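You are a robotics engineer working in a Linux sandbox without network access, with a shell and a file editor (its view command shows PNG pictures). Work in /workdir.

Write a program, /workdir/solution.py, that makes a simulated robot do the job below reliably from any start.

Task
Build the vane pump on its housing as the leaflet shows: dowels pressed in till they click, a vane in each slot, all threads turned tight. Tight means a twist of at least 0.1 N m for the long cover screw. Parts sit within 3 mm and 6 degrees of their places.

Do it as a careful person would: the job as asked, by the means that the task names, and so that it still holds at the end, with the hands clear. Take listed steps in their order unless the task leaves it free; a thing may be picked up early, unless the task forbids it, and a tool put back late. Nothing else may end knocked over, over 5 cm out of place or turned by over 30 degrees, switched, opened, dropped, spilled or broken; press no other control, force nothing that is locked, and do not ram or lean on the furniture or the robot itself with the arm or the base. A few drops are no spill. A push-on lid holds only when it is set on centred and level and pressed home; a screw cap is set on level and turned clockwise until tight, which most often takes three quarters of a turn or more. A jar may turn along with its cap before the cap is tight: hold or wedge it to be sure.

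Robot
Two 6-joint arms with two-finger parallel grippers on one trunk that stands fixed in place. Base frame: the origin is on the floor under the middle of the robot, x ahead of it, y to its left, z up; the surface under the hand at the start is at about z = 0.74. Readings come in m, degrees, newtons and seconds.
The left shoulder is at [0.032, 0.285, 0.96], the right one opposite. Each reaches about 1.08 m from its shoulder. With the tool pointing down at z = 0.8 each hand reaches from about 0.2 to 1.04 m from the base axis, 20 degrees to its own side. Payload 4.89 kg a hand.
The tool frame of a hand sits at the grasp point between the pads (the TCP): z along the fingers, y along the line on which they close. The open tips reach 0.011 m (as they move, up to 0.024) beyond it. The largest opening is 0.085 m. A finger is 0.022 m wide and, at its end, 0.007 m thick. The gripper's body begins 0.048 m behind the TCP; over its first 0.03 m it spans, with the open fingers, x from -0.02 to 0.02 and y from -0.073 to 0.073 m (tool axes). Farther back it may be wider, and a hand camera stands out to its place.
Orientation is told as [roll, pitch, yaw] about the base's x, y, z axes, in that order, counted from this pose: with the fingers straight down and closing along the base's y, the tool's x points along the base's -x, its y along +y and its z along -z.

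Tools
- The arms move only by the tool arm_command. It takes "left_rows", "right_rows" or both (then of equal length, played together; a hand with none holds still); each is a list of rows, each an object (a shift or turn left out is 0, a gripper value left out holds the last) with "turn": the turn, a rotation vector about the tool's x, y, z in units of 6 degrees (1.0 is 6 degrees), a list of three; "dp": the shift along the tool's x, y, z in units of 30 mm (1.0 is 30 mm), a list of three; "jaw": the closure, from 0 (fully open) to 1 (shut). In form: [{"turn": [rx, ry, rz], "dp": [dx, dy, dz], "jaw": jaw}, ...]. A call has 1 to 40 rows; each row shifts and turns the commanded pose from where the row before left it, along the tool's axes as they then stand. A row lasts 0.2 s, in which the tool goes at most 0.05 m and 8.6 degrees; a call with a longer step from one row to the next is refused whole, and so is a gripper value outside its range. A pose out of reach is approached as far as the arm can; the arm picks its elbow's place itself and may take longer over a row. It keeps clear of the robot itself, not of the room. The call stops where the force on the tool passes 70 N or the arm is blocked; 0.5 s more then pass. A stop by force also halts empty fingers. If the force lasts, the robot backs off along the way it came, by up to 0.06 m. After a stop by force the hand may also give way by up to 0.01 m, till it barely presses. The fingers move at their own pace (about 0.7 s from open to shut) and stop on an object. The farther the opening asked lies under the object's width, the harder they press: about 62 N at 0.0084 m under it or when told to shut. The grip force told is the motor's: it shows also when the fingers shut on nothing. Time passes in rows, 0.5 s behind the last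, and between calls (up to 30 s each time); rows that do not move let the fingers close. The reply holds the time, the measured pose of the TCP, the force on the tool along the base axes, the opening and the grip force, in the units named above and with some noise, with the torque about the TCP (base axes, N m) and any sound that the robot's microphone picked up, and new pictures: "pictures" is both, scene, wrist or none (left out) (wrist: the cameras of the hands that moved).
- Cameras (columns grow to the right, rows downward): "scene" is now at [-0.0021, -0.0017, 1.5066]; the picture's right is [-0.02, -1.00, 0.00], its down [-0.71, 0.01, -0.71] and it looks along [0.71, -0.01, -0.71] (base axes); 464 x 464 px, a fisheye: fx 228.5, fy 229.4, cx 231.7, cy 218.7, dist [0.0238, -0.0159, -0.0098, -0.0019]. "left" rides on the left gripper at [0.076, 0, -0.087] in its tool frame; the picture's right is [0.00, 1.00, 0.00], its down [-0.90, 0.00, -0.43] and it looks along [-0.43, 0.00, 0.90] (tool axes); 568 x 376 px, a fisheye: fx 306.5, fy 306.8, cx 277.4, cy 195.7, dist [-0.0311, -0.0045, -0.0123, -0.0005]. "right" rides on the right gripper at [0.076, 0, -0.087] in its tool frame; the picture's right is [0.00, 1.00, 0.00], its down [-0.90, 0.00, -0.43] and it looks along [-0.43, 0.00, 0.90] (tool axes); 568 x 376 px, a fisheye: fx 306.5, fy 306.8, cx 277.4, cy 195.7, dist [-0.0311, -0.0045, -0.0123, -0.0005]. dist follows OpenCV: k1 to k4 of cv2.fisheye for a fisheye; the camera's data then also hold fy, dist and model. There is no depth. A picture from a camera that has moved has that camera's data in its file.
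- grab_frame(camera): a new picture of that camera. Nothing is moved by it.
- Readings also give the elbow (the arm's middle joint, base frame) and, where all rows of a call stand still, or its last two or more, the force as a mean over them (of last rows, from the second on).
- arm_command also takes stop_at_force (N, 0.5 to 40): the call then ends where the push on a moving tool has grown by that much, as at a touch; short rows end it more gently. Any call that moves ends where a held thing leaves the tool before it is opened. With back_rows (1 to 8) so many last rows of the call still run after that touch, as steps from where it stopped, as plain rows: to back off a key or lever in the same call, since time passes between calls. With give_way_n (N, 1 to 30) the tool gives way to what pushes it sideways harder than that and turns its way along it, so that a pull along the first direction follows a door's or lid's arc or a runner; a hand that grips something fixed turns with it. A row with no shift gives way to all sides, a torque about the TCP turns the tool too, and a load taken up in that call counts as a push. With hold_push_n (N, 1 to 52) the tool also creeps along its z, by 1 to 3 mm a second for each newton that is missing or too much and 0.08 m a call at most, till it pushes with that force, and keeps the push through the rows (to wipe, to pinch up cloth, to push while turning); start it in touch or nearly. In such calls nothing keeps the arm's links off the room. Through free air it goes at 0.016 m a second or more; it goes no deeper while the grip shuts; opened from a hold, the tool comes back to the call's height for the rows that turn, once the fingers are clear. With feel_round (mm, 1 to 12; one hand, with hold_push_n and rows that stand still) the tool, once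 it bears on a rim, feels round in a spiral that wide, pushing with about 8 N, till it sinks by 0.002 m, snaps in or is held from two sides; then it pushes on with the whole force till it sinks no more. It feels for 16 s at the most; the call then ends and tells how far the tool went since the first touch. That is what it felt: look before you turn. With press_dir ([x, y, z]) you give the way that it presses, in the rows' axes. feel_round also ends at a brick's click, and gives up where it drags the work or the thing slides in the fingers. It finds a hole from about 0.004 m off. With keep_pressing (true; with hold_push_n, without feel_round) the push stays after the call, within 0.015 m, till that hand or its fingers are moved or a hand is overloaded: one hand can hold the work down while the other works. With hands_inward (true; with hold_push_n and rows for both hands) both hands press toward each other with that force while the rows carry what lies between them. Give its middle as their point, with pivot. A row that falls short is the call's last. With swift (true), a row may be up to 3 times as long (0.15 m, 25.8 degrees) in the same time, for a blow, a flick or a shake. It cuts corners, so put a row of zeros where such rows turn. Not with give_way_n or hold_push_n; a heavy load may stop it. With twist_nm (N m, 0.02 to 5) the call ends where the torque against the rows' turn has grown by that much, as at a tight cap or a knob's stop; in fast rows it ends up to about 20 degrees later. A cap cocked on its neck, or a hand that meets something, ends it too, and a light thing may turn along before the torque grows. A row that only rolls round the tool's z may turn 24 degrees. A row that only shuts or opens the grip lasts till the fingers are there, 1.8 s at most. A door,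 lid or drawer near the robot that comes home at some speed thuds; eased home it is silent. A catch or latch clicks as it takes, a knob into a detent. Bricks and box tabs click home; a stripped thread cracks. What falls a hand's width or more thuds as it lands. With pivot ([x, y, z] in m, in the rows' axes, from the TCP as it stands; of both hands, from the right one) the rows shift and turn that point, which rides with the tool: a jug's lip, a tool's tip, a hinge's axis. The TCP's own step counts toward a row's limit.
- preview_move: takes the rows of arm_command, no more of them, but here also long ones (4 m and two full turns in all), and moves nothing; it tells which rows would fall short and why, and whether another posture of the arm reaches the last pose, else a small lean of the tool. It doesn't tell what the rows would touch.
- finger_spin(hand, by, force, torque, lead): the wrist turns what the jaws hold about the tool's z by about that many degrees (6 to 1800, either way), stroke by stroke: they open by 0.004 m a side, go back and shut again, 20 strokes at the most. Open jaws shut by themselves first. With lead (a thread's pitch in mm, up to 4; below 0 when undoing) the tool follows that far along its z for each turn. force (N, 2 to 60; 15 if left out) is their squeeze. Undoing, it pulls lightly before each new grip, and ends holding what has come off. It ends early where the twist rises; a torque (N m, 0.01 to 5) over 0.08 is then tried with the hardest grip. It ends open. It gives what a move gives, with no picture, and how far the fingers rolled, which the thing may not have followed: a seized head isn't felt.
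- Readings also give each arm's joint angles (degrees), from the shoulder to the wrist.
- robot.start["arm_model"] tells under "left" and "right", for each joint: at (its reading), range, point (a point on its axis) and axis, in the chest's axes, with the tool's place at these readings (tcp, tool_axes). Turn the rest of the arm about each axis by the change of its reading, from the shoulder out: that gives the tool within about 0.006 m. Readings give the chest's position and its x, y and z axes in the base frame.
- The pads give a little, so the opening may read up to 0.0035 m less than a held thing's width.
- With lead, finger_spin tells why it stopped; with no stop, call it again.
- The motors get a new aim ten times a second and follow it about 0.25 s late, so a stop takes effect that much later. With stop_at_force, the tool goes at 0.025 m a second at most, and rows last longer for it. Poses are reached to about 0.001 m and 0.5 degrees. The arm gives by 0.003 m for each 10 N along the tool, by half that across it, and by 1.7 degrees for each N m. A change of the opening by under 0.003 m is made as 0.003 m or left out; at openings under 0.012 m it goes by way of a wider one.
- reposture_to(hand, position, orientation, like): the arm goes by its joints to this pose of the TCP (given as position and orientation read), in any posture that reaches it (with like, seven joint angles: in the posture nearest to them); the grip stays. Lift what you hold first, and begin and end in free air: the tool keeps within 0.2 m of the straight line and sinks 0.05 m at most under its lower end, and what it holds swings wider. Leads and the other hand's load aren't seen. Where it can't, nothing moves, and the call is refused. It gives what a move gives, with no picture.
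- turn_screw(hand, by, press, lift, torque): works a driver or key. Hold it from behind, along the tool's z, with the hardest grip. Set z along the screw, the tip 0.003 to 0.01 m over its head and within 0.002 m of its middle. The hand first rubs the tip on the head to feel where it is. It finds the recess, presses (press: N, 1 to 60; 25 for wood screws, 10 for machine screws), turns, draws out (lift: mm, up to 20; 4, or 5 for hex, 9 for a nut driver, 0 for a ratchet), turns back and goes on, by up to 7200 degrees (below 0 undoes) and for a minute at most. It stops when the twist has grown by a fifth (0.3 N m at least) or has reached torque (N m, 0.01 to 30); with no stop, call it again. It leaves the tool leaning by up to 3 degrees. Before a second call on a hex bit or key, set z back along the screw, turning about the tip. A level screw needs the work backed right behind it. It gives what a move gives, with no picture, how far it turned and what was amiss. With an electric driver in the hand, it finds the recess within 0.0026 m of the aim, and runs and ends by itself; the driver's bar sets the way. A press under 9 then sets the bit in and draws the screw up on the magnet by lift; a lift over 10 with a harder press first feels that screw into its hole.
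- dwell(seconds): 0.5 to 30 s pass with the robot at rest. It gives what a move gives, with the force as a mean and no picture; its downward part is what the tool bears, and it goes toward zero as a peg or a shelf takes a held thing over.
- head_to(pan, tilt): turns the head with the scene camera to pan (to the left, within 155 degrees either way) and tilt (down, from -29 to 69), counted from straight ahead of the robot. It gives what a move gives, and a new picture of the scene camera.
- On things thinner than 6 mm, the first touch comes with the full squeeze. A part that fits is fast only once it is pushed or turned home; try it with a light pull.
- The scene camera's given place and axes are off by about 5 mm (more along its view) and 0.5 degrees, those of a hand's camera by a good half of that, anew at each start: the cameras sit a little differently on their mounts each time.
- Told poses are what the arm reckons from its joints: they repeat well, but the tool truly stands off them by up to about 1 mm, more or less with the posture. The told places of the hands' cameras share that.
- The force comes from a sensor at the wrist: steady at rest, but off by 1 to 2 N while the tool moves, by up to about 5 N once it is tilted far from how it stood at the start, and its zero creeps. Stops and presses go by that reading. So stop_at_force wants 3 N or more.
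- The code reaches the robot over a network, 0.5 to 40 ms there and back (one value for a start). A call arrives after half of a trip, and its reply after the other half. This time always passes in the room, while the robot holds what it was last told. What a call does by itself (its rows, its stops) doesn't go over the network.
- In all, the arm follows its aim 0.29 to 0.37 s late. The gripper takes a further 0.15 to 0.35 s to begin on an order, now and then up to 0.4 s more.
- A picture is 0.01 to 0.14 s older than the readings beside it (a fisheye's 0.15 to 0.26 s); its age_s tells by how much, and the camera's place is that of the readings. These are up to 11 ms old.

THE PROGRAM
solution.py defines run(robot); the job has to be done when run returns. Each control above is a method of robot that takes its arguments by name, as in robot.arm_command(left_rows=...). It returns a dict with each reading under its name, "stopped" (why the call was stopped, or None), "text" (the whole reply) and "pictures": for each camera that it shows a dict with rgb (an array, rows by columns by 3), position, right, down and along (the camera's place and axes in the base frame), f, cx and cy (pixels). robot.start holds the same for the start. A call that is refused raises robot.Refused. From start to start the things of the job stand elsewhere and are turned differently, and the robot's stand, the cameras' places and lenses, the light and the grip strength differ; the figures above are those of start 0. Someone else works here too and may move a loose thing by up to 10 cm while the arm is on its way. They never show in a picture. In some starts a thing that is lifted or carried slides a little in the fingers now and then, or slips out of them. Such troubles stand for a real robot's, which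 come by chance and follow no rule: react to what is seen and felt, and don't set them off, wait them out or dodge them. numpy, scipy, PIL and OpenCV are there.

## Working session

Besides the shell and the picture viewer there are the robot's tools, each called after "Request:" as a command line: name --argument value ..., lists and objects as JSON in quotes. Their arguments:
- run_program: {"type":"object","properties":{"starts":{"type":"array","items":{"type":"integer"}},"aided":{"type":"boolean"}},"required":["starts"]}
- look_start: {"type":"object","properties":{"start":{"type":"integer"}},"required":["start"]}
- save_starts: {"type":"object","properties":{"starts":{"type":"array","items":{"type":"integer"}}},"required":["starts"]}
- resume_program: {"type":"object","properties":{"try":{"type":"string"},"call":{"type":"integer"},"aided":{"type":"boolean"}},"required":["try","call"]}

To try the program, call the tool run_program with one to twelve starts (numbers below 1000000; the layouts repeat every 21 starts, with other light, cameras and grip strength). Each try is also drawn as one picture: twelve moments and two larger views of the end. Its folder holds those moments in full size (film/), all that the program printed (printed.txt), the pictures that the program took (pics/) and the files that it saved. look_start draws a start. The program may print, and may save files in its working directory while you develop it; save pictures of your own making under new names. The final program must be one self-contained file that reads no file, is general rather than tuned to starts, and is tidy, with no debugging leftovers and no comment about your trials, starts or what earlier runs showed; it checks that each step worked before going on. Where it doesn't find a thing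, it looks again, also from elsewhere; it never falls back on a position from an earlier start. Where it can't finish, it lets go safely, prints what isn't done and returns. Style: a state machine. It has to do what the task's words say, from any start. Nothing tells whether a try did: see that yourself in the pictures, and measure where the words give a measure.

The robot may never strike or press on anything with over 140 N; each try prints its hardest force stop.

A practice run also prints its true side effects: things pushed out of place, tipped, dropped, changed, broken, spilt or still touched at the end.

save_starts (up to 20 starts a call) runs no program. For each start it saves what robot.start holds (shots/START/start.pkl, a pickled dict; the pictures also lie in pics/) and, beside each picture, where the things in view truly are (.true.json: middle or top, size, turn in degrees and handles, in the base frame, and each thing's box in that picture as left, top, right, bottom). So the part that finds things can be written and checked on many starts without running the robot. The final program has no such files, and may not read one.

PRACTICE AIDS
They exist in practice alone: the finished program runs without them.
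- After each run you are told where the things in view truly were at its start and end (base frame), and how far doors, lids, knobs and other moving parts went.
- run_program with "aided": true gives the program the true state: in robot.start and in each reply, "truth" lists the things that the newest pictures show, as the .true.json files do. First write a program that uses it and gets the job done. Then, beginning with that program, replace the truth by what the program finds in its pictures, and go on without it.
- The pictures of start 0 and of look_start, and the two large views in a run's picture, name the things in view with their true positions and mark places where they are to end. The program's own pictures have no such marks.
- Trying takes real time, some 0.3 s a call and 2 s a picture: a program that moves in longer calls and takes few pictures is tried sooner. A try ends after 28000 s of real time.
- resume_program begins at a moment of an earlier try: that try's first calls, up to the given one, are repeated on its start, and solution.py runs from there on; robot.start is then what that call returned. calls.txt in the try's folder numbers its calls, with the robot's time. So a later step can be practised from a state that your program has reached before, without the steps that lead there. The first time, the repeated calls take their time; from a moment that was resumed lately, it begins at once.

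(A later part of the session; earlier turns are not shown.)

Request:
run_program --starts '[0,1,2,3,4,5,6,7,8,9,10,11]' --aided true

```text
start 0: the program ran to its end; ended at 24 s after 19 calls; force stops 0; side effects: none; picture: runs/008_start0/film.png
truly, at the start (base frame, m): vane pump housing middle [0.76, -0.256, 0.757], turned -158.0 degrees; lip seal middle [0.979, 0.449, 0.744], turned 163.0 degrees; bronze port plate middle [0.737, 0.361, 0.744], turned -107.0 degrees; cam ring middle [0.747, -0.01, 0.75], turned -33.0 degrees; slotted rotor middle [0.715, 0.138, 0.765], turned 98.0 degrees; carbon vane middle [0.84, -0.08, 0.754], turned 0.0 degrees; carbon vane middle [0.84, -0.12, 0.754], turned 0.0 degrees; carbon vane middle [0.84, -0.16, 0.754], turned 0.0 degrees; carbon vane middle [0.88, -0.08, 0.754], turned 0.0 degrees; carbon vane middle [0.88, -0.12, 0.754], turned 0.0 degrees; carbon vane middle [0.88, -0.16, 0.754], turned 0.0 degrees; vane pump cover middle [0.838, 0.147, 0.752], turned -127.0 degrees; stepped dowel middle [0.87, 0.358, 0.776], turned -90.0 degrees; stepped dowel middle [0.87, 0.324, 0.776], turned -90.0 degrees; long cover screw middle [0.87, -0.23, 0.768], turned -90.0 degrees; long cover screw middle [0.87, -0.27, 0.768], turned -90.0 degrees
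truly, at the end (base frame, m): vane pump housing middle [0.76, -0.256, 0.757], turned -158.0 degrees; lip seal middle [0.979, 0.449, 0.744], turned 163.0 degrees; bronze port plate middle [0.737, 0.361, 0.744], turned -107.0 degrees; cam ring middle [0.747, -0.01, 0.75], turned -33.0 degrees; slotted rotor middle [0.715, 0.138, 0.765], turned 98.0 degrees; carbon vane middle [0.84, -0.08, 0.754], turned 0.0 degrees; carbon vane middle [0.84, -0.12, 0.754], turned 0.0 degrees; carbon vane middle [0.84, -0.16, 0.754], turned 0.0 degrees; carbon vane middle [0.88, -0.08, 0.754], turned 0.0 degrees; carbon vane middle [0.88, -0.12, 0.754], turned 0.0 degrees; carbon vane middle [0.88, -0.16, 0.754], turned 0.0 degrees; vane pump cover middle [0.838, 0.147, 0.752], turned -127.0 degrees; stepped dowel middle [0.87, 0.358, 0.776], turned -90.0 degrees; stepped dowel middle [0.87, 0.324, 0.776], turned -90.0 degrees; long cover screw middle [0.87, -0.23, 0.768], turned -90.0 degrees; long cover screw middle [0.87, -0.27, 0.768], turned -90.0 degrees

start 1: the program ran to its end; ended at 24 s after 19 calls; force stops 0; side effects: none; picture: runs/008_start1/film.png
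truly, at the start (base frame, m): vane pump housing middle [0.714, 0.054, 0.757], turned 23.0 degrees; lip seal middle [0.947, 0.214, 0.744], turned -56.0 degrees; bronze port plate middle [0.783, 0.338, 0.744], turned 126.0 degrees; cam ring middle [0.931, 0.05, 0.75], turned -85.0 degrees; slotted rotor middle [0.822, 0.218, 0.765], turned 171.0 degrees; carbon vane middle [0.84, -0.13, 0.754], turned 0.0 degrees; carbon vane middle [0.84, -0.17, 0.754], turned 0.0 degrees; carbon vane middle [0.84, -0.21, 0.754], turned 0.0 degrees; carbon vane middle [0.88, -0.13, 0.754], turned 0.0 degrees; carbon vane middle [0.88, -0.17, 0.754], turned 0.0 degrees; carbon vane middle [0.88, -0.21, 0.754], turned 0.0 degrees; vane pump cover middle [0.747, -0.272, 0.752], turned -33.0 degrees; stepped dowel middle [0.87, 0.308, 0.776], turned -90.0 degrees; stepped dowel middle [0.87, 0.274, 0.776], turned -90.0 degrees; long cover screw middle [0.87, -0.28, 0.768], turned -90.0 degrees; long cover screw middle [0.87, -0.32, 0.768], turned -90.0 degrees
truly, at the end (base frame, m): vane pump housing middle [0.714, 0.054, 0.757], turned 23.0 degrees; lip seal middle [0.947, 0.214, 0.744], turned -56.0 degrees; bronze port plate middle [0.783, 0.338, 0.744], turned 126.0 degrees; cam ring middle [0.931, 0.05, 0.75], turned -85.0 degrees; slotted rotor middle [0.822, 0.218, 0.765], turned 171.0 degrees; carbon vane middle [0.84, -0.13, 0.754], turned 0.0 degrees; carbon vane middle [0.84, -0.17, 0.754], turned 0.0 degrees; carbon vane middle [0.84, -0.21, 0.754], turned 0.0 degrees; carbon vane middle [0.88, -0.13, 0.754], turned 0.0 degrees; carbon vane middle [0.88, -0.17, 0.754], turned 0.0 degrees; carbon vane middle [0.88, -0.21, 0.754], turned 0.0 degrees; vane pump cover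 middle [0.747, -0.272, 0.752], turned -33.0 degrees; stepped dowel middle [0.87, 0.308, 0.776], turned -90.0 degrees; stepped dowel middle [0.87, 0.274, 0.776], turned -90.0 degrees; long cover screw middle [0.87, -0.28, 0.768], turned -90.0 degrees; long cover screw middle [0.87, -0.32, 0.768], turned -90.0 degrees

start 2: the program ran to its end; ended at 25 s after 19 calls; force stops 0; side effects: none; picture: runs/008_start2/film.png
truly, at the start (base frame, m): vane pump housing middle [0.736, 0.171, 0.757], turned -129.0 degrees; lip seal middle [0.932, 0.435, 0.744], turned -51.0 degrees; bronze port plate middle [0.749, 0.419, 0.744], turned -26.0 degrees; cam ring middle [0.91, 0.226, 0.75], turned 51.0 degrees; slotted rotor middle [0.805, 0.308, 0.765], turned 17.0 degrees; carbon vane middle [0.84, -0.03, 0.754], turned 0.0 degrees; carbon vane middle [0.84, -0.07, 0.754], turned 0.0 degrees; carbon vane middle [0.84, -0.11, 0.754], turned 0.0 degrees; carbon vane middle [0.88, -0.03, 0.754], turned 0.0 degrees; carbon vane middle [0.88, -0.07, 0.754], turned 0.0 degrees; carbon vane middle [0.88, -0.11, 0.754], turned 0.0 degrees; vane pump cover middle [0.683, -0.135, 0.752], turned -85.0 degrees; stepped dowel middle [0.87, 0.408, 0.776], turned -90.0 degrees; stepped dowel middle [0.87, 0.374, 0.776], turned -90.0 degrees; long cover screw middle [0.87, -0.18, 0.768], turned -90.0 degrees; long cover screw middle [0.87, -0.22, 0.768], turned -90.0 degrees
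truly, at the end (base frame, m): vane pump housing middle [0.736, 0.171, 0.757], turned -129.0 degrees; lip seal middle [0.932, 0.435, 0.744], turned -51.0 degrees; bronze port plate middle [0.749, 0.419, 0.744], turned -26.0 degrees; cam ring middle [0.91, 0.226, 0.75], turned 51.0 degrees; slotted rotor middle [0.805, 0.308, 0.765], turned 17.0 degrees; carbon vane middle [0.84, -0.03, 0.754], turned 0.0 degrees; carbon vane middle [0.84, -0.07, 0.754], turned 0.0 degrees; carbon vane middle [0.84, -0.11, 0.754], turned 0.0 degrees; carbon vane middle [0.88, -0.03, 0.754], turned 0.0 degrees; carbon vane middle [0.88, -0.07, 0.754], turned 0.0 degrees; carbon vane middle [0.88, -0.11, 0.754], turned 0.0 degrees; vane pump cover middle [0.683, -0.135, 0.752], turned -85.0 degrees; stepped dowel middle [0.87, 0.408, 0.776], turned -90.0 degrees; stepped dowel middle [0.87, 0.374, 0.776], turned -90.0 degrees; long cover screw middle [0.87, -0.18, 0.768], turned -90.0 degrees; long cover screw middle [0.87, -0.22, 0.768], turned -90.0 degrees

start 3: the program ran to its end; ended at 25 s after 19 calls; force stops 0; side effects: none; picture: runs/008_start3/film.png
truly, at the start (base frame, m): vane pump housing middle [0.809, 0.035, 0.757], turned 125.0 degrees; lip seal middle [0.947, 0.083, 0.744], turned 124.0 degrees; bronze port plate middle [0.942, 0.229, 0.744], turned 95.0 degrees; cam ring middle [0.675, 0.291, 0.75], turned 22.0 degrees; slotted rotor middle [0.71, 0.17, 0.765], turned 32.0 degrees; carbon vane middle [0.84, -0.08, 0.754], turned 0.0 degrees; carbon vane middle [0.84, -0.12, 0.754], turned 0.0 degrees; carbon vane middle [0.84, -0.16, 0.754], turned 0.0 degrees; carbon vane middle [0.88, -0.12, 0.754], turned 0.0 degrees; carbon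 vane middle [0.88, -0.16, 0.754], turned 0.0 degrees; vane pump cover middle [0.685, -0.141, 0.752], turned -23.0 degrees; stepped dowel middle [0.87, 0.358, 0.776], turned -90.0 degrees; stepped dowel middle [0.87, 0.324, 0.776], turned -90.0 degrees; long cover screw middle [0.87, -0.23, 0.768], turned -90.0 degrees; long cover screw middle [0.87, -0.27, 0.768], turned -90.0 degrees; electric cross screwdriver middle [0.85, -0.371, 0.899], turned 0.0 degrees
truly, at the end (base frame, m): vane pump housing middle [0.809, 0.035, 0.757], turned 125.0 degrees; lip seal middle [0.947, 0.083, 0.744], turned 124.0 degrees; bronze port plate middle [0.942, 0.229, 0.744], turned 95.0 degrees; cam ring middle [0.675, 0.291, 0.75], turned 22.0 degrees; slotted rotor middle [0.71, 0.17, 0.765], turned 32.0 degrees; carbon vane middle [0.84, -0.08, 0.754], turned 0.0 degrees; carbon vane middle [0.84, -0.12, 0.754], turned 0.0 degrees; carbon vane middle [0.84, -0.16, 0.754], turned 0.0 degrees; carbon vane middle [0.88, -0.08, 0.754], turned 0.0 degrees; carbon vane middle [0.88, -0.12, 0.754], turned 0.0 degrees; carbon vane middle [0.88, -0.16, 0.754], turned 0.0 degrees; vane pump cover middle [0.685, -0.141, 0.752], turned -23.0 degrees; stepped dowel middle [0.87, 0.358, 0.776], turned -90.0 degrees; stepped dowel middle [0.87, 0.324, 0.776], turned -90.0 degrees; long cover screw middle [0.87, -0.23, 0.768], turned -90.0 degrees; long cover screw middle [0.87, -0.27, 0.768], turned -90.0 degrees

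start 4: the program ran to its end; ended at 24 s after 19 calls; force stops 0; side effects: none; picture: runs/008_start4/film.png
truly, at the start (base frame, m): vane pump housing middle [0.705, 0.167, 0.757], turned -22.0 degrees; lip seal middle [0.652, -0.041, 0.744], turned 88.0 degrees; bronze port plate middle [0.758, 0.298, 0.744], turned 150.0 degrees; cam ring middle [0.923, 0.087, 0.75], turned 150.0 degrees; slotted rotor middle [0.883, 0.28, 0.765], turned -61.0 degrees; carbon vane middle [0.84, -0.03, 0.754], turned 0.0 degrees; carbon vane middle [0.84, -0.07, 0.754], turned 0.0 degrees; carbon vane middle [0.84, -0.11, 0.754], turned 0.0 degrees; carbon vane middle [0.88, -0.03, 0.754], turned 0.0 degrees; carbon vane middle [0.88, -0.07, 0.754], turned 0.0 degrees; carbon vane middle [0.88, -0.11, 0.754], turned 0.0 degrees; vane pump cover middle [0.747, -0.002, 0.752], turned 7.0 degrees; stepped dowel middle [0.87, 0.408, 0.776], turned -90.0 degrees; stepped dowel middle [0.87, 0.374, 0.776], turned -90.0 degrees; long cover screw middle [0.87, -0.18, 0.768], turned -90.0 degrees; long cover screw middle [0.87, -0.22, 0.768], turned -90.0 degrees
truly, at the end (base frame, m): vane pump housing middle [0.705, 0.167, 0.757], turned -22.0 degrees; lip seal middle [0.652, -0.041, 0.744], turned 88.0 degrees; bronze port plate middle [0.758, 0.298, 0.744], turned 150.0 degrees; cam ring middle [0.923, 0.087, 0.75], turned 150.0 degrees; slotted rotor middle [0.883, 0.28, 0.765], turned -61.0 degrees; carbon vane middle [0.84, -0.03, 0.754], turned 0.0 degrees; carbon vane middle [0.84, -0.07, 0.754], turned 0.0 degrees; carbon vane middle [0.84, -0.11, 0.754], turned 0.0 degrees; carbon vane middle [0.88, -0.03, 0.754], turned 0.0 degrees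; carbon vane middle [0.88, -0.07, 0.754], turned 0.0 degrees; carbon vane middle [0.88, -0.11, 0.754], turned 0.0 degrees; vane pump cover middle [0.747, -0.002, 0.752], turned 7.0 degrees; stepped dowel middle [0.87, 0.408, 0.776], turned -90.0 degrees; stepped dowel middle [0.87, 0.374, 0.776], turned -90.0 degrees; long cover screw middle [0.87, -0.18, 0.768], turned -90.0 degrees; long cover screw middle [0.87, -0.22, 0.768], turned -90.0 degrees

start 5: the program ran to its end; ended at 25 s after 19 calls; force stops 0; side effects: none; picture: runs/008_start5/film.png
truly, at the start (base frame, m): vane pump housing middle [0.985, 0.011, 0.757], turned -97.0 degrees; lip seal middle [1.085, 0.277, 0.744], turned -157.0 degrees; bronze port plate middle [0.805, 0.267, 0.744], turned -17.0 degrees; cam ring middle [0.852, 0.024, 0.75], turned -77.0 degrees; slotted rotor middle [0.755, 0.006, 0.765], turned 175.0 degrees; carbon vane middle [0.89, -0.18, 0.754], turned 0.0 degrees; carbon vane middle [0.89, -0.22, 0.754], turned 0.0 degrees; carbon vane middle [0.89, -0.26, 0.754], turned 0.0 degrees; carbon vane middle [0.93, -0.18, 0.754], turned 0.0 degrees; carbon vane middle [0.93, -0.22, 0.754], turned 0.0 degrees; carbon vane middle [0.93, -0.26, 0.754], turned 0.0 degrees; vane pump cover middle [0.772, -0.16, 0.752], turned 87.0 degrees; stepped dowel middle [0.92, 0.258, 0.776], turned -90.0 degrees; stepped dowel middle [0.92, 0.224, 0.776], turned -90.0 degrees; long cover screw middle [0.92, -0.33, 0.768], turned -90.0 degrees; long cover screw middle [0.92, -0.37, 0.768], turned -90.0 degrees
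truly, at the end (base frame, m): vane pump housing middle [0.985, 0.011, 0.757], turned -97.0 degrees; lip seal middle [1.085, 0.277, 0.744], turned -157.0 degrees; bronze port plate middle [0.805, 0.267, 0.744], turned -17.0 degrees; cam ring middle [0.852, 0.024, 0.75], turned -77.0 degrees; slotted rotor middle [0.755, 0.006, 0.765], turned 175.0 degrees; carbon vane middle [0.89, -0.18, 0.754], turned 0.0 degrees; carbon vane middle [0.89, -0.22, 0.754], turned 0.0 degrees; carbon vane middle [0.89, -0.26, 0.754], turned 0.0 degrees; carbon vane middle [0.93, -0.18, 0.754], turned 0.0 degrees; carbon vane middle [0.93, -0.22, 0.754], turned 0.0 degrees; carbon vane middle [0.93, -0.26, 0.754], turned 0.0 degrees; vane pump cover middle [0.772, -0.16, 0.752], turned 87.0 degrees; stepped dowel middle [0.92, 0.258, 0.776], turned -90.0 degrees; stepped dowel middle [0.92, 0.224, 0.776], turned -90.0 degrees; long cover screw middle [0.92, -0.33, 0.768], turned -90.0 degrees; long cover screw middle [0.92, -0.37, 0.768], turned -90.0 degrees

start 6: the program ran to its end; ended at 25 s after 19 calls; force stops 0; side effects: none; picture: runs/008_start6/film.png
truly, at the start (base frame, m): vane pump housing middle [0.847, -0.048, 0.757], turned 14.0 degrees; lip seal middle [0.719, -0.013, 0.744], turned -121.0 degrees; bronze port plate middle [0.896, 0.134, 0.744], turned 105.0 degrees; cam ring middle [0.743, 0.234, 0.75], turned -98.0 degrees; slotted rotor middle [0.814, 0.076, 0.765], turned 11.0 degrees; carbon vane middle [0.89, -0.13, 0.754], turned 0.0 degrees; carbon vane middle [0.89, -0.17, 0.754], turned 0.0 degrees; carbon vane middle [0.89, -0.21, 0.754], turned 0.0 degrees; carbon vane middle [0.93, -0.13, 0.754], turned 0.0 degrees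; carbon vane middle [0.93, -0.17, 0.754], turned 0.0 degrees; carbon vane middle [0.93, -0.21, 0.754], turned 0.0 degrees; vane pump cover middle [0.822, -0.321, 0.752], turned -178.0 degrees; stepped dowel middle [0.92, 0.308, 0.776], turned -90.0 degrees; stepped dowel middle [0.92, 0.274, 0.776], turned -90.0 degrees; long cover screw middle [0.92, -0.28, 0.768], turned -90.0 degrees; long cover screw middle [0.92, -0.32, 0.768], turned -90.0 degrees
truly, at the end (base frame, m): vane pump housing middle [0.847, -0.048, 0.757], turned 14.0 degrees; lip seal middle [0.719, -0.013, 0.744], turned -121.0 degrees; bronze port plate middle [0.896, 0.134, 0.744], turned 105.0 degrees; cam ring middle [0.743, 0.234, 0.75], turned -98.0 degrees; slotted rotor middle [0.814, 0.076, 0.765], turned 11.0 degrees; carbon vane middle [0.89, -0.13, 0.754], turned 0.0 degrees; carbon vane middle [0.89, -0.17, 0.754], turned 0.0 degrees; carbon vane middle [0.89, -0.21, 0.754], turned 0.0 degrees; carbon vane middle [0.93, -0.13, 0.754], turned 0.0 degrees; carbon vane middle [0.93, -0.17, 0.754], turned 0.0 degrees; carbon vane middle [0.93, -0.21, 0.754], turned 0.0 degrees; vane pump cover middle [0.822, -0.321, 0.752], turned -178.0 degrees; stepped dowel middle [0.92, 0.308, 0.776], turned -90.0 degrees; stepped dowel middle [0.92, 0.274, 0.776], turned -90.0 degrees; long cover screw middle [0.92, -0.28, 0.768], turned -90.0 degrees; long cover screw middle [0.92, -0.32, 0.768], turned -90.0 degrees

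start 7: the program ran to its end; ended at 26 s after 19 calls; force stops 0; side effects: none; picture: runs/008_start7/film.png
truly, at the start (base frame, m): vane pump housing middle [0.905, -0.055, 0.757], turned -57.0 degrees; lip seal middle [0.91, 0.071, 0.744], turned -67.0 degrees; bronze port plate middle [0.802, 0.309, 0.744], turned 117.0 degrees; cam ring middle [0.788, 0.094, 0.75], turned -26.0 degrees; slotted rotor middle [0.96, 0.145, 0.765], turned -141.0 degrees; carbon vane middle [0.89, -0.22, 0.754], turned 0.0 degrees; carbon vane middle [0.89, -0.26, 0.754], turned 0.0 degrees; carbon vane middle [0.93, -0.26, 0.754], turned 0.0 degrees; vane pump cover middle [0.749, -0.28, 0.752], turned -144.0 degrees; stepped dowel middle [0.92, 0.258, 0.776], turned -90.0 degrees; stepped dowel middle [0.92, 0.224, 0.776], turned -90.0 degrees; long cover screw middle [0.92, -0.33, 0.768], turned -90.0 degrees; long cover screw middle [0.92, -0.37, 0.768], turned -90.0 degrees; electric cross screwdriver middle [0.9, -0.471, 0.899], turned 0.0 degrees
truly, at the end (base frame, m): vane pump housing middle [0.905, -0.055, 0.757], turned -57.0 degrees; lip seal middle [0.91, 0.071, 0.744], turned -67.0 degrees; bronze port plate middle [0.802, 0.309, 0.744], turned 117.0 degrees; cam ring middle [0.788, 0.094, 0.75], turned -26.0 degrees; slotted rotor middle [0.96, 0.145, 0.765], turned -141.0 degrees; carbon vane middle [0.89, -0.18, 0.754], turned 0.0 degrees; carbon vane middle [0.89, -0.22, 0.754], turned 0.0 degrees; carbon vane middle [0.89, -0.26, 0.754], turned 0.0 degrees; carbon vane middle [0.93, -0.18, 0.754], turned 0.0 degrees; carbon vane middle [0.93, -0.22, 0.754], turned 0.0 degrees; carbon vane middle [0.93, -0.26, 0.754],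 turned 0.0 degrees; vane pump cover middle [0.749, -0.28, 0.752], turned -144.0 degrees; stepped dowel middle [0.92, 0.258, 0.776], turned -90.0 degrees; stepped dowel middle [0.92, 0.224, 0.776], turned -90.0 degrees; long cover screw middle [0.92, -0.33, 0.768], turned -90.0 degrees; long cover screw middle [0.92, -0.37, 0.768], turned -90.0 degrees
truly, parts that move: way bar (green end pushed in: it drives in; red: o slides from -5 (shut) to 5 (open) mm: 5 at the start, 5 to 5 on the way, 5 at the end

start 8: the program ran to its end; ended at 24 s after 19 calls; force stops 0; side effects: none; picture: runs/008_start8/film.png
truly, at the start (base frame, m): vane pump housing middle [0.742, -0.148, 0.757], turned -7.0 degrees; lip seal middle [0.724, 0.215, 0.744], turned -97.0 degrees; bronze port plate middle [0.897, 0.125, 0.744], turned 113.0 degrees; cam ring middle [0.921, -0.04, 0.75], turned 58.0 degrees; slotted rotor middle [0.743, 0.15, 0.765], turned 85.0 degrees; carbon vane middle [0.84, -0.22, 0.754], turned 0.0 degrees; carbon vane middle [0.84, -0.26, 0.754], turned 0.0 degrees; carbon vane middle [0.88, -0.26, 0.754], turned 0.0 degrees; vane pump cover middle [0.947, -0.184, 0.752], turned 63.0 degrees; stepped dowel middle [0.87, 0.258, 0.776], turned -90.0 degrees; stepped dowel middle [0.87, 0.224, 0.776], turned -90.0 degrees; long cover screw middle [0.87, -0.33, 0.768], turned -90.0 degrees; long cover screw middle [0.87, -0.37, 0.768], turned -90.0 degrees; electric cross screwdriver middle [0.85, -0.471, 0.899], turned 0.0 degrees; way bar (green end pushed in: it drives in; red: o middle [0.85, -0.476, 0.848], slid to 0.005 (shut -0.005, open 0.005); electric cross screwdriver shaft middle [0.85, -0.47, 0.795], turned to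 0.0 degrees (shut 0.0, open 360.0)
truly, at the end (base frame, m): vane pump housing middle [0.742, -0.148, 0.757], turned -7.0 degrees; lip seal middle [0.724, 0.215, 0.744], turned -97.0 degrees; bronze port plate middle [0.897, 0.125, 0.744], turned 113.0 degrees; cam ring middle [0.921, -0.04, 0.75], turned 58.0 degrees; slotted rotor middle [0.743, 0.15, 0.765], turned 85.0 degrees; carbon vane middle [0.84, -0.18, 0.754], turned 0.0 degrees; carbon vane middle [0.84, -0.22, 0.754], turned 0.0 degrees; carbon vane middle [0.84, -0.26, 0.754], turned 0.0 degrees; carbon vane middle [0.88, -0.18, 0.754], turned 0.0 degrees; carbon vane middle [0.88, -0.22, 0.754], turned 0.0 degrees; carbon vane middle [0.88, -0.26, 0.754], turned 0.0 degrees; vane pump cover middle [0.947, -0.184, 0.752], turned 63.0 degrees; stepped dowel middle [0.87, 0.258, 0.776], turned -90.0 degrees; stepped dowel middle [0.87, 0.224, 0.776], turned -90.0 degrees; long cover screw middle [0.87, -0.33, 0.768], turned -90.0 degrees; long cover screw middle [0.87, -0.37, 0.768], turned -90.0 degrees
truly, parts that move: way bar (green end pushed in: it drives in; red: o slides from -5 (shut) to 5 (open) mm: 5 at the start, 5 to 5 on the way, 5 at the end; electric cross screwdriver shaft turns from 0 (shut) to 360 (open) degrees: 0 at the start, 0 to 0 on the way, 0 at the end

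start 9: the program ran to its end; ended at 24 s after 19 calls; force stops 0; side effects: none; picture: runs/008_start9/film.png
truly, at the start (base frame, m): vane pump housing middle [0.779, -0.058, 0.757], turned -59.0 degrees; lip seal middle [0.773, 0.107, 0.744], turned -157.0 degrees; bronze port plate middle [0.917, 0.007, 0.744], turned 50.0 degrees; cam ring middle [0.833, 0.401, 0.75], turned -144.0 degrees; slotted rotor middle [1.014, 0.345, 0.765], turned -19.0 degrees; carbon vane middle [0.89, -0.18, 0.754], turned 0.0 degrees; carbon vane middle [0.89, -0.22, 0.754], turned 0.0 degrees; carbon vane middle [0.89, -0.26, 0.754], turned 0.0 degrees; carbon vane middle [0.93, -0.18, 0.754], turned 0.0 degrees; carbon vane middle [0.93, -0.22, 0.754], turned 0.0 degrees; carbon vane middle [0.93, -0.26, 0.754], turned 0.0 degrees; vane pump cover middle [0.779, -0.268, 0.752], turned 101.0 degrees; stepped dowel middle [0.92, 0.258, 0.776], turned -90.0 degrees; stepped dowel middle [0.92, 0.224, 0.776], turned -90.0 degrees; long cover screw middle [0.92, -0.33, 0.768], turned -90.0 degrees; long cover screw middle [0.92, -0.37, 0.768], turned -90.0 degrees
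truly, at the end (base frame, m): vane pump housing middle [0.779, -0.058, 0.757], turned -59.0 degrees; lip seal middle [0.773, 0.107, 0.744], turned -157.0 degrees; bronze port plate middle [0.917, 0.007, 0.744], turned 50.0 degrees; cam ring middle [0.833, 0.401, 0.75], turned -144.0 degrees; slotted rotor middle [1.014, 0.345, 0.765], turned -19.0 degrees; carbon vane middle [0.89, -0.18, 0.754], turned 0.0 degrees; carbon vane middle [0.89, -0.22, 0.754], turned 0.0 degrees; carbon vane middle [0.89, -0.26, 0.754], turned 0.0 degrees; carbon vane middle [0.93, -0.18, 0.754], turned 0.0 degrees; carbon vane middle [0.93, -0.22, 0.754], turned 0.0 degrees; carbon vane middle [0.93, -0.26, 0.754], turned 0.0 degrees; vane pump cover middle [0.779, -0.268, 0.752], turned 101.0 degrees; stepped dowel middle [0.92, 0.258, 0.776], turned -90.0 degrees; stepped dowel middle [0.92, 0.224, 0.776], turned -90.0 degrees; long cover screw middle [0.92, -0.33, 0.768], turned -90.0 degrees; long cover screw middle [0.92, -0.37, 0.768], turned -90.0 degrees

start 10: the program ran to its end; ended at 25 s after 19 calls; force stops 0; side effects: none; picture: runs/008_start10/film.png
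truly, at the start (base frame, m): vane pump housing middle [0.758, -0.033, 0.757], turned 12.0 degrees; lip seal middle [0.787, -0.132, 0.744], turned 159.0 degrees; bronze port plate middle [0.936, 0.002, 0.744], turned -148.0 degrees; cam ring middle [0.941, 0.126, 0.75], turned -100.0 degrees; slotted rotor middle [0.805, 0.276, 0.765], turned -153.0 degrees; vane pump cover middle [0.74, -0.296, 0.752], turned 158.0 degrees; stepped dowel middle [0.92, 0.258, 0.776], turned -90.0 degrees; stepped dowel middle [0.92, 0.224, 0.776], turned -90.0 degrees; long cover screw middle [0.92, -0.33, 0.768], turned -90.0 degrees; long cover screw middle [0.92, -0.37, 0.768], turned -90.0 degrees; electric cross screwdriver middle [0.9, -0.471, 0.899], turned 0.0 degrees; way bar (green end pushed in: it drives in; red: o middle [0.9, -0.475, 0.848], slid to 0.005 (shut -0.005, open 0.005); electric cross screwdriver shaft middle [0.9, -0.47, 0.795], turned to 0.0 degrees (shut 0.0, open 360.0)
truly, at the end (base frame, m): vane pump housing middle [0.758, -0.033, 0.757], turned 12.0 degrees; lip seal middle [0.787, -0.132, 0.744], turned 159.0 degrees; bronze port plate middle [0.936, 0.002, 0.744], turned -148.0 degrees; cam ring middle [0.941, 0.126, 0.75], turned -100.0 degrees; slotted rotor middle [0.805, 0.276, 0.765], turned -153.0 degrees; carbon vane middle [0.89, -0.18, 0.754], turned 0.0 degrees; carbon vane middle [0.89, -0.22, 0.754], turned 0.0 degrees; carbon vane middle [0.89, -0.26, 0.754], turned 0.0 degrees; carbon vane middle [0.93, -0.18, 0.754], turned 0.0 degrees; carbon vane middle [0.93, -0.22, 0.754], turned 0.0 degrees; carbon vane middle [0.93, -0.26, 0.754], turned 0.0 degrees; vane pump cover middle [0.74, -0.296, 0.752], turned 158.0 degrees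; stepped dowel middle [0.92, 0.258, 0.776], turned -90.0 degrees; stepped dowel middle [0.92, 0.224, 0.776], turned -90.0 degrees; long cover screw middle [0.92, -0.33, 0.768], turned -90.0 degrees; long cover screw middle [0.92, -0.37, 0.768], turned -90.0 degrees
truly, parts that move: way bar (green end pushed in: it drives in; red: o slides from -5 (shut) to 5 (open) mm: 5 at the start, 5 to 5 on the way, 5 at the end; electric cross screwdriver shaft turns from 0 (shut) to 360 (open) degrees: 0 at the start, 0 to 0 on the way, 0 at the end

start 11: the program ran to its end; ended at 25 s after 19 calls; force stops 0; side effects: none; picture: runs/008_start11/film.png
truly, at the start (base frame, m): vane pump housing middle [0.731, -0.108, 0.757], turned -117.0 degrees; lip seal middle [0.792, 0.333, 0.744], turned -141.0 degrees; bronze port plate middle [1.009, 0.376, 0.744], turned 129.0 degrees; cam ring middle [0.857, 0.079, 0.75], turned 14.0 degrees; slotted rotor middle [0.673, 0.081, 0.765], turned 91.0 degrees; carbon vane middle [0.84, -0.18, 0.754], turned 0.0 degrees; carbon vane middle [0.84, -0.22, 0.754], turned 0.0 degrees; carbon vane middle [0.84, -0.26, 0.754], turned 0.0 degrees; carbon vane middle [0.88, -0.22, 0.754], turned 0.0 degrees; carbon vane middle [0.88, -0.26, 0.754], turned 0.0 degrees; vane pump cover middle [0.697, -0.27, 0.752], turned -5.0 degrees; stepped dowel middle [0.87, 0.258, 0.776], turned -90.0 degrees; stepped dowel middle [0.87, 0.224, 0.776], turned -90.0 degrees; long cover screw middle [0.87, -0.33, 0.768], turned -90.0 degrees; long cover screw middle [0.87, -0.37, 0.768], turned -90.0 degrees; electric cross screwdriver middle [0.85, -0.471, 0.899], turned 0.0 degrees
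truly, at the end (base frame, m): vane pump housing middle [0.731, -0.108, 0.757], turned -117.0 degrees; lip seal middle [0.792, 0.333, 0.744], turned -141.0 degrees; bronze port plate middle [1.009, 0.376, 0.744], turned 129.0 degrees; cam ring middle [0.857, 0.079, 0.75], turned 14.0 degrees; slotted rotor middle [0.673, 0.081, 0.765], turned 91.0 degrees; carbon vane middle [0.84, -0.18, 0.754], turned 0.0 degrees; carbon vane middle [0.84, -0.22, 0.754], turned 0.0 degrees; carbon vane middle [0.84, -0.26, 0.754], turned 0.0 degrees; carbon vane middle [0.88, -0.18, 0.754], turned 0.0 degrees; carbon vane middle [0.88, -0.22, 0.754], turned 0.0 degrees; carbon vane middle [0.88, -0.26, 0.754], turned 0.0 degrees; vane pump cover middle [0.697, -0.27, 0.752], turned -5.0 degrees; stepped dowel middle [0.87, 0.258, 0.776], turned -90.0 degrees; stepped dowel middle [0.87, 0.224, 0.776], turned -90.0 degrees; long cover screw middle [0.87, -0.33, 0.768], turned -90.0 degrees; long cover screw middle [0.87, -0.37, 0.768], turned -90.0 degrees
```

```bash
cd /workdir; ls runs
```

```text
002_start1
003_start0
004_start0
005_start0
006_start0
007_start0
008_start0
008_start1
008_start10
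008_start11
008_start2
008_start3
008_start4
008_start5
008_start6
008_start7
008_start8
008_start9
```

```bash
cd /workdir; ls; ls dev tools runs view | head -120; cat dev/base.py
```

```text
dev
pics
runs
shots
solution.py
start0
tools
view
dev:
base.py

runs:
002_start1
003_start0
004_start0
005_start0
006_start0
007_start0
008_start0
008_start1
008_start10
008_start11
008_start2
008_start3
008_start4
008_start5
008_start6
008_start7
008_start8
008_start9

tools:
ba1.py
ba2.py
cam.py
edge.py
kin.py
mont.py
o2.py
truth.py

view:
a.png
b.png
c.png
d.png
e.png
f.png
l002.png
l004.png
l006.png
l009.png
l011.png
import numpy as np, cv2, pickle
from scipy.spatial.transform import Rotation as Rot
R0=np.diag([-1.,1.,-1.])
def ori2R(o): return Rot.from_euler('xyz',o,degrees=True).as_matrix()@R0
def down(yaw=0,pitch=0,roll=0): return Rot.from_euler('z',yaw,degrees=True).as_matrix()@Rot.from_euler('y',pitch,degrees=True).as_matrix()@Rot.from_euler('x',roll,degrees=True).as_matrix()@R0
class Bot:
    def __init__(s,robot):
        s.r=robot; s.last=robot.start; s.aim={h:s.pose(h) for h in('left','right')}
    def pose(s,h):
        return np.array(s.last[h+'_position']),ori2R(s.last[h+'_orientation'])
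    def rows(s,p0,R_0,p1,R_1,step=0.045,ang=8.,jaw=None):
        rv=Rot.from_matrix(R_0.T@R_1).as_rotvec()
        n=max(1,int(np.ceil(max(np.linalg.norm(p1-p0)/step,np.degrees(np.linalg.norm(rv))/ang))))
        out=[];R=R_0
        for i in range(n):
            r={'turn':list(np.degrees(rv)/n/6),'dp':list(R.T@(p1-p0)/n/0.03)}
            if jaw is not None:r['jaw']=jaw
            out.append(r);R=R@Rot.from_rotvec(rv/n).as_matrix()
        return out
    def cmd(s,h,rows,**k):
        s.last=s.r.arm_command(**{h+'_rows':rows},**k); return s.last
    def go(s,h,p,R=None,step=0.045,ang=8.,jaw=None,still=2,**k):
        p0,R_0=s.aim[h]; R=R_0 if R is None else R; p=np.array(p,float)
        rows=s.rows(p0,R_0,p,R,step,ang,jaw)+[{}]*(0 if k else still)
        s.aim[h]=(p,R)
        while rows:
            s.cmd(h,rows[:40],**k); rows=rows[40:]
            if s.last['stopped']: print('STOP',s.last['stopped'][:90]); s.aim[h]=s.pose(h); break
        return s.last
    def shot(s,h,name=None):
        r=s.r.grab_frame(camera=h)
        pic=r['pictures'][h]
        if name: pickle.dump(r,open(name+'.pkl','wb'))
        return pic
    def pr(s,h,t):
        L=s.last; print(t,L['time'],L[h+'_position'],L[h+'_orientation'],'F',L[h+'_contact_force'],L[h+'_wrist_torque'],L[h+'_opening'],L[h+'_gripper_force'],'err',np.round((s.pose(h)[0]-s.aim[h][0])*1000,2),[l for l in L['text'].split('\n') if 'sound' in l or 'click' in l])
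CAM_P=np.array([0.076,0,-0.087]); CAM_A=np.array([-0.427,0,0.9043])
def look_pose(target,dist,R):
    return np.array(target)-dist*(R@CAM_A)-R@CAM_P
```

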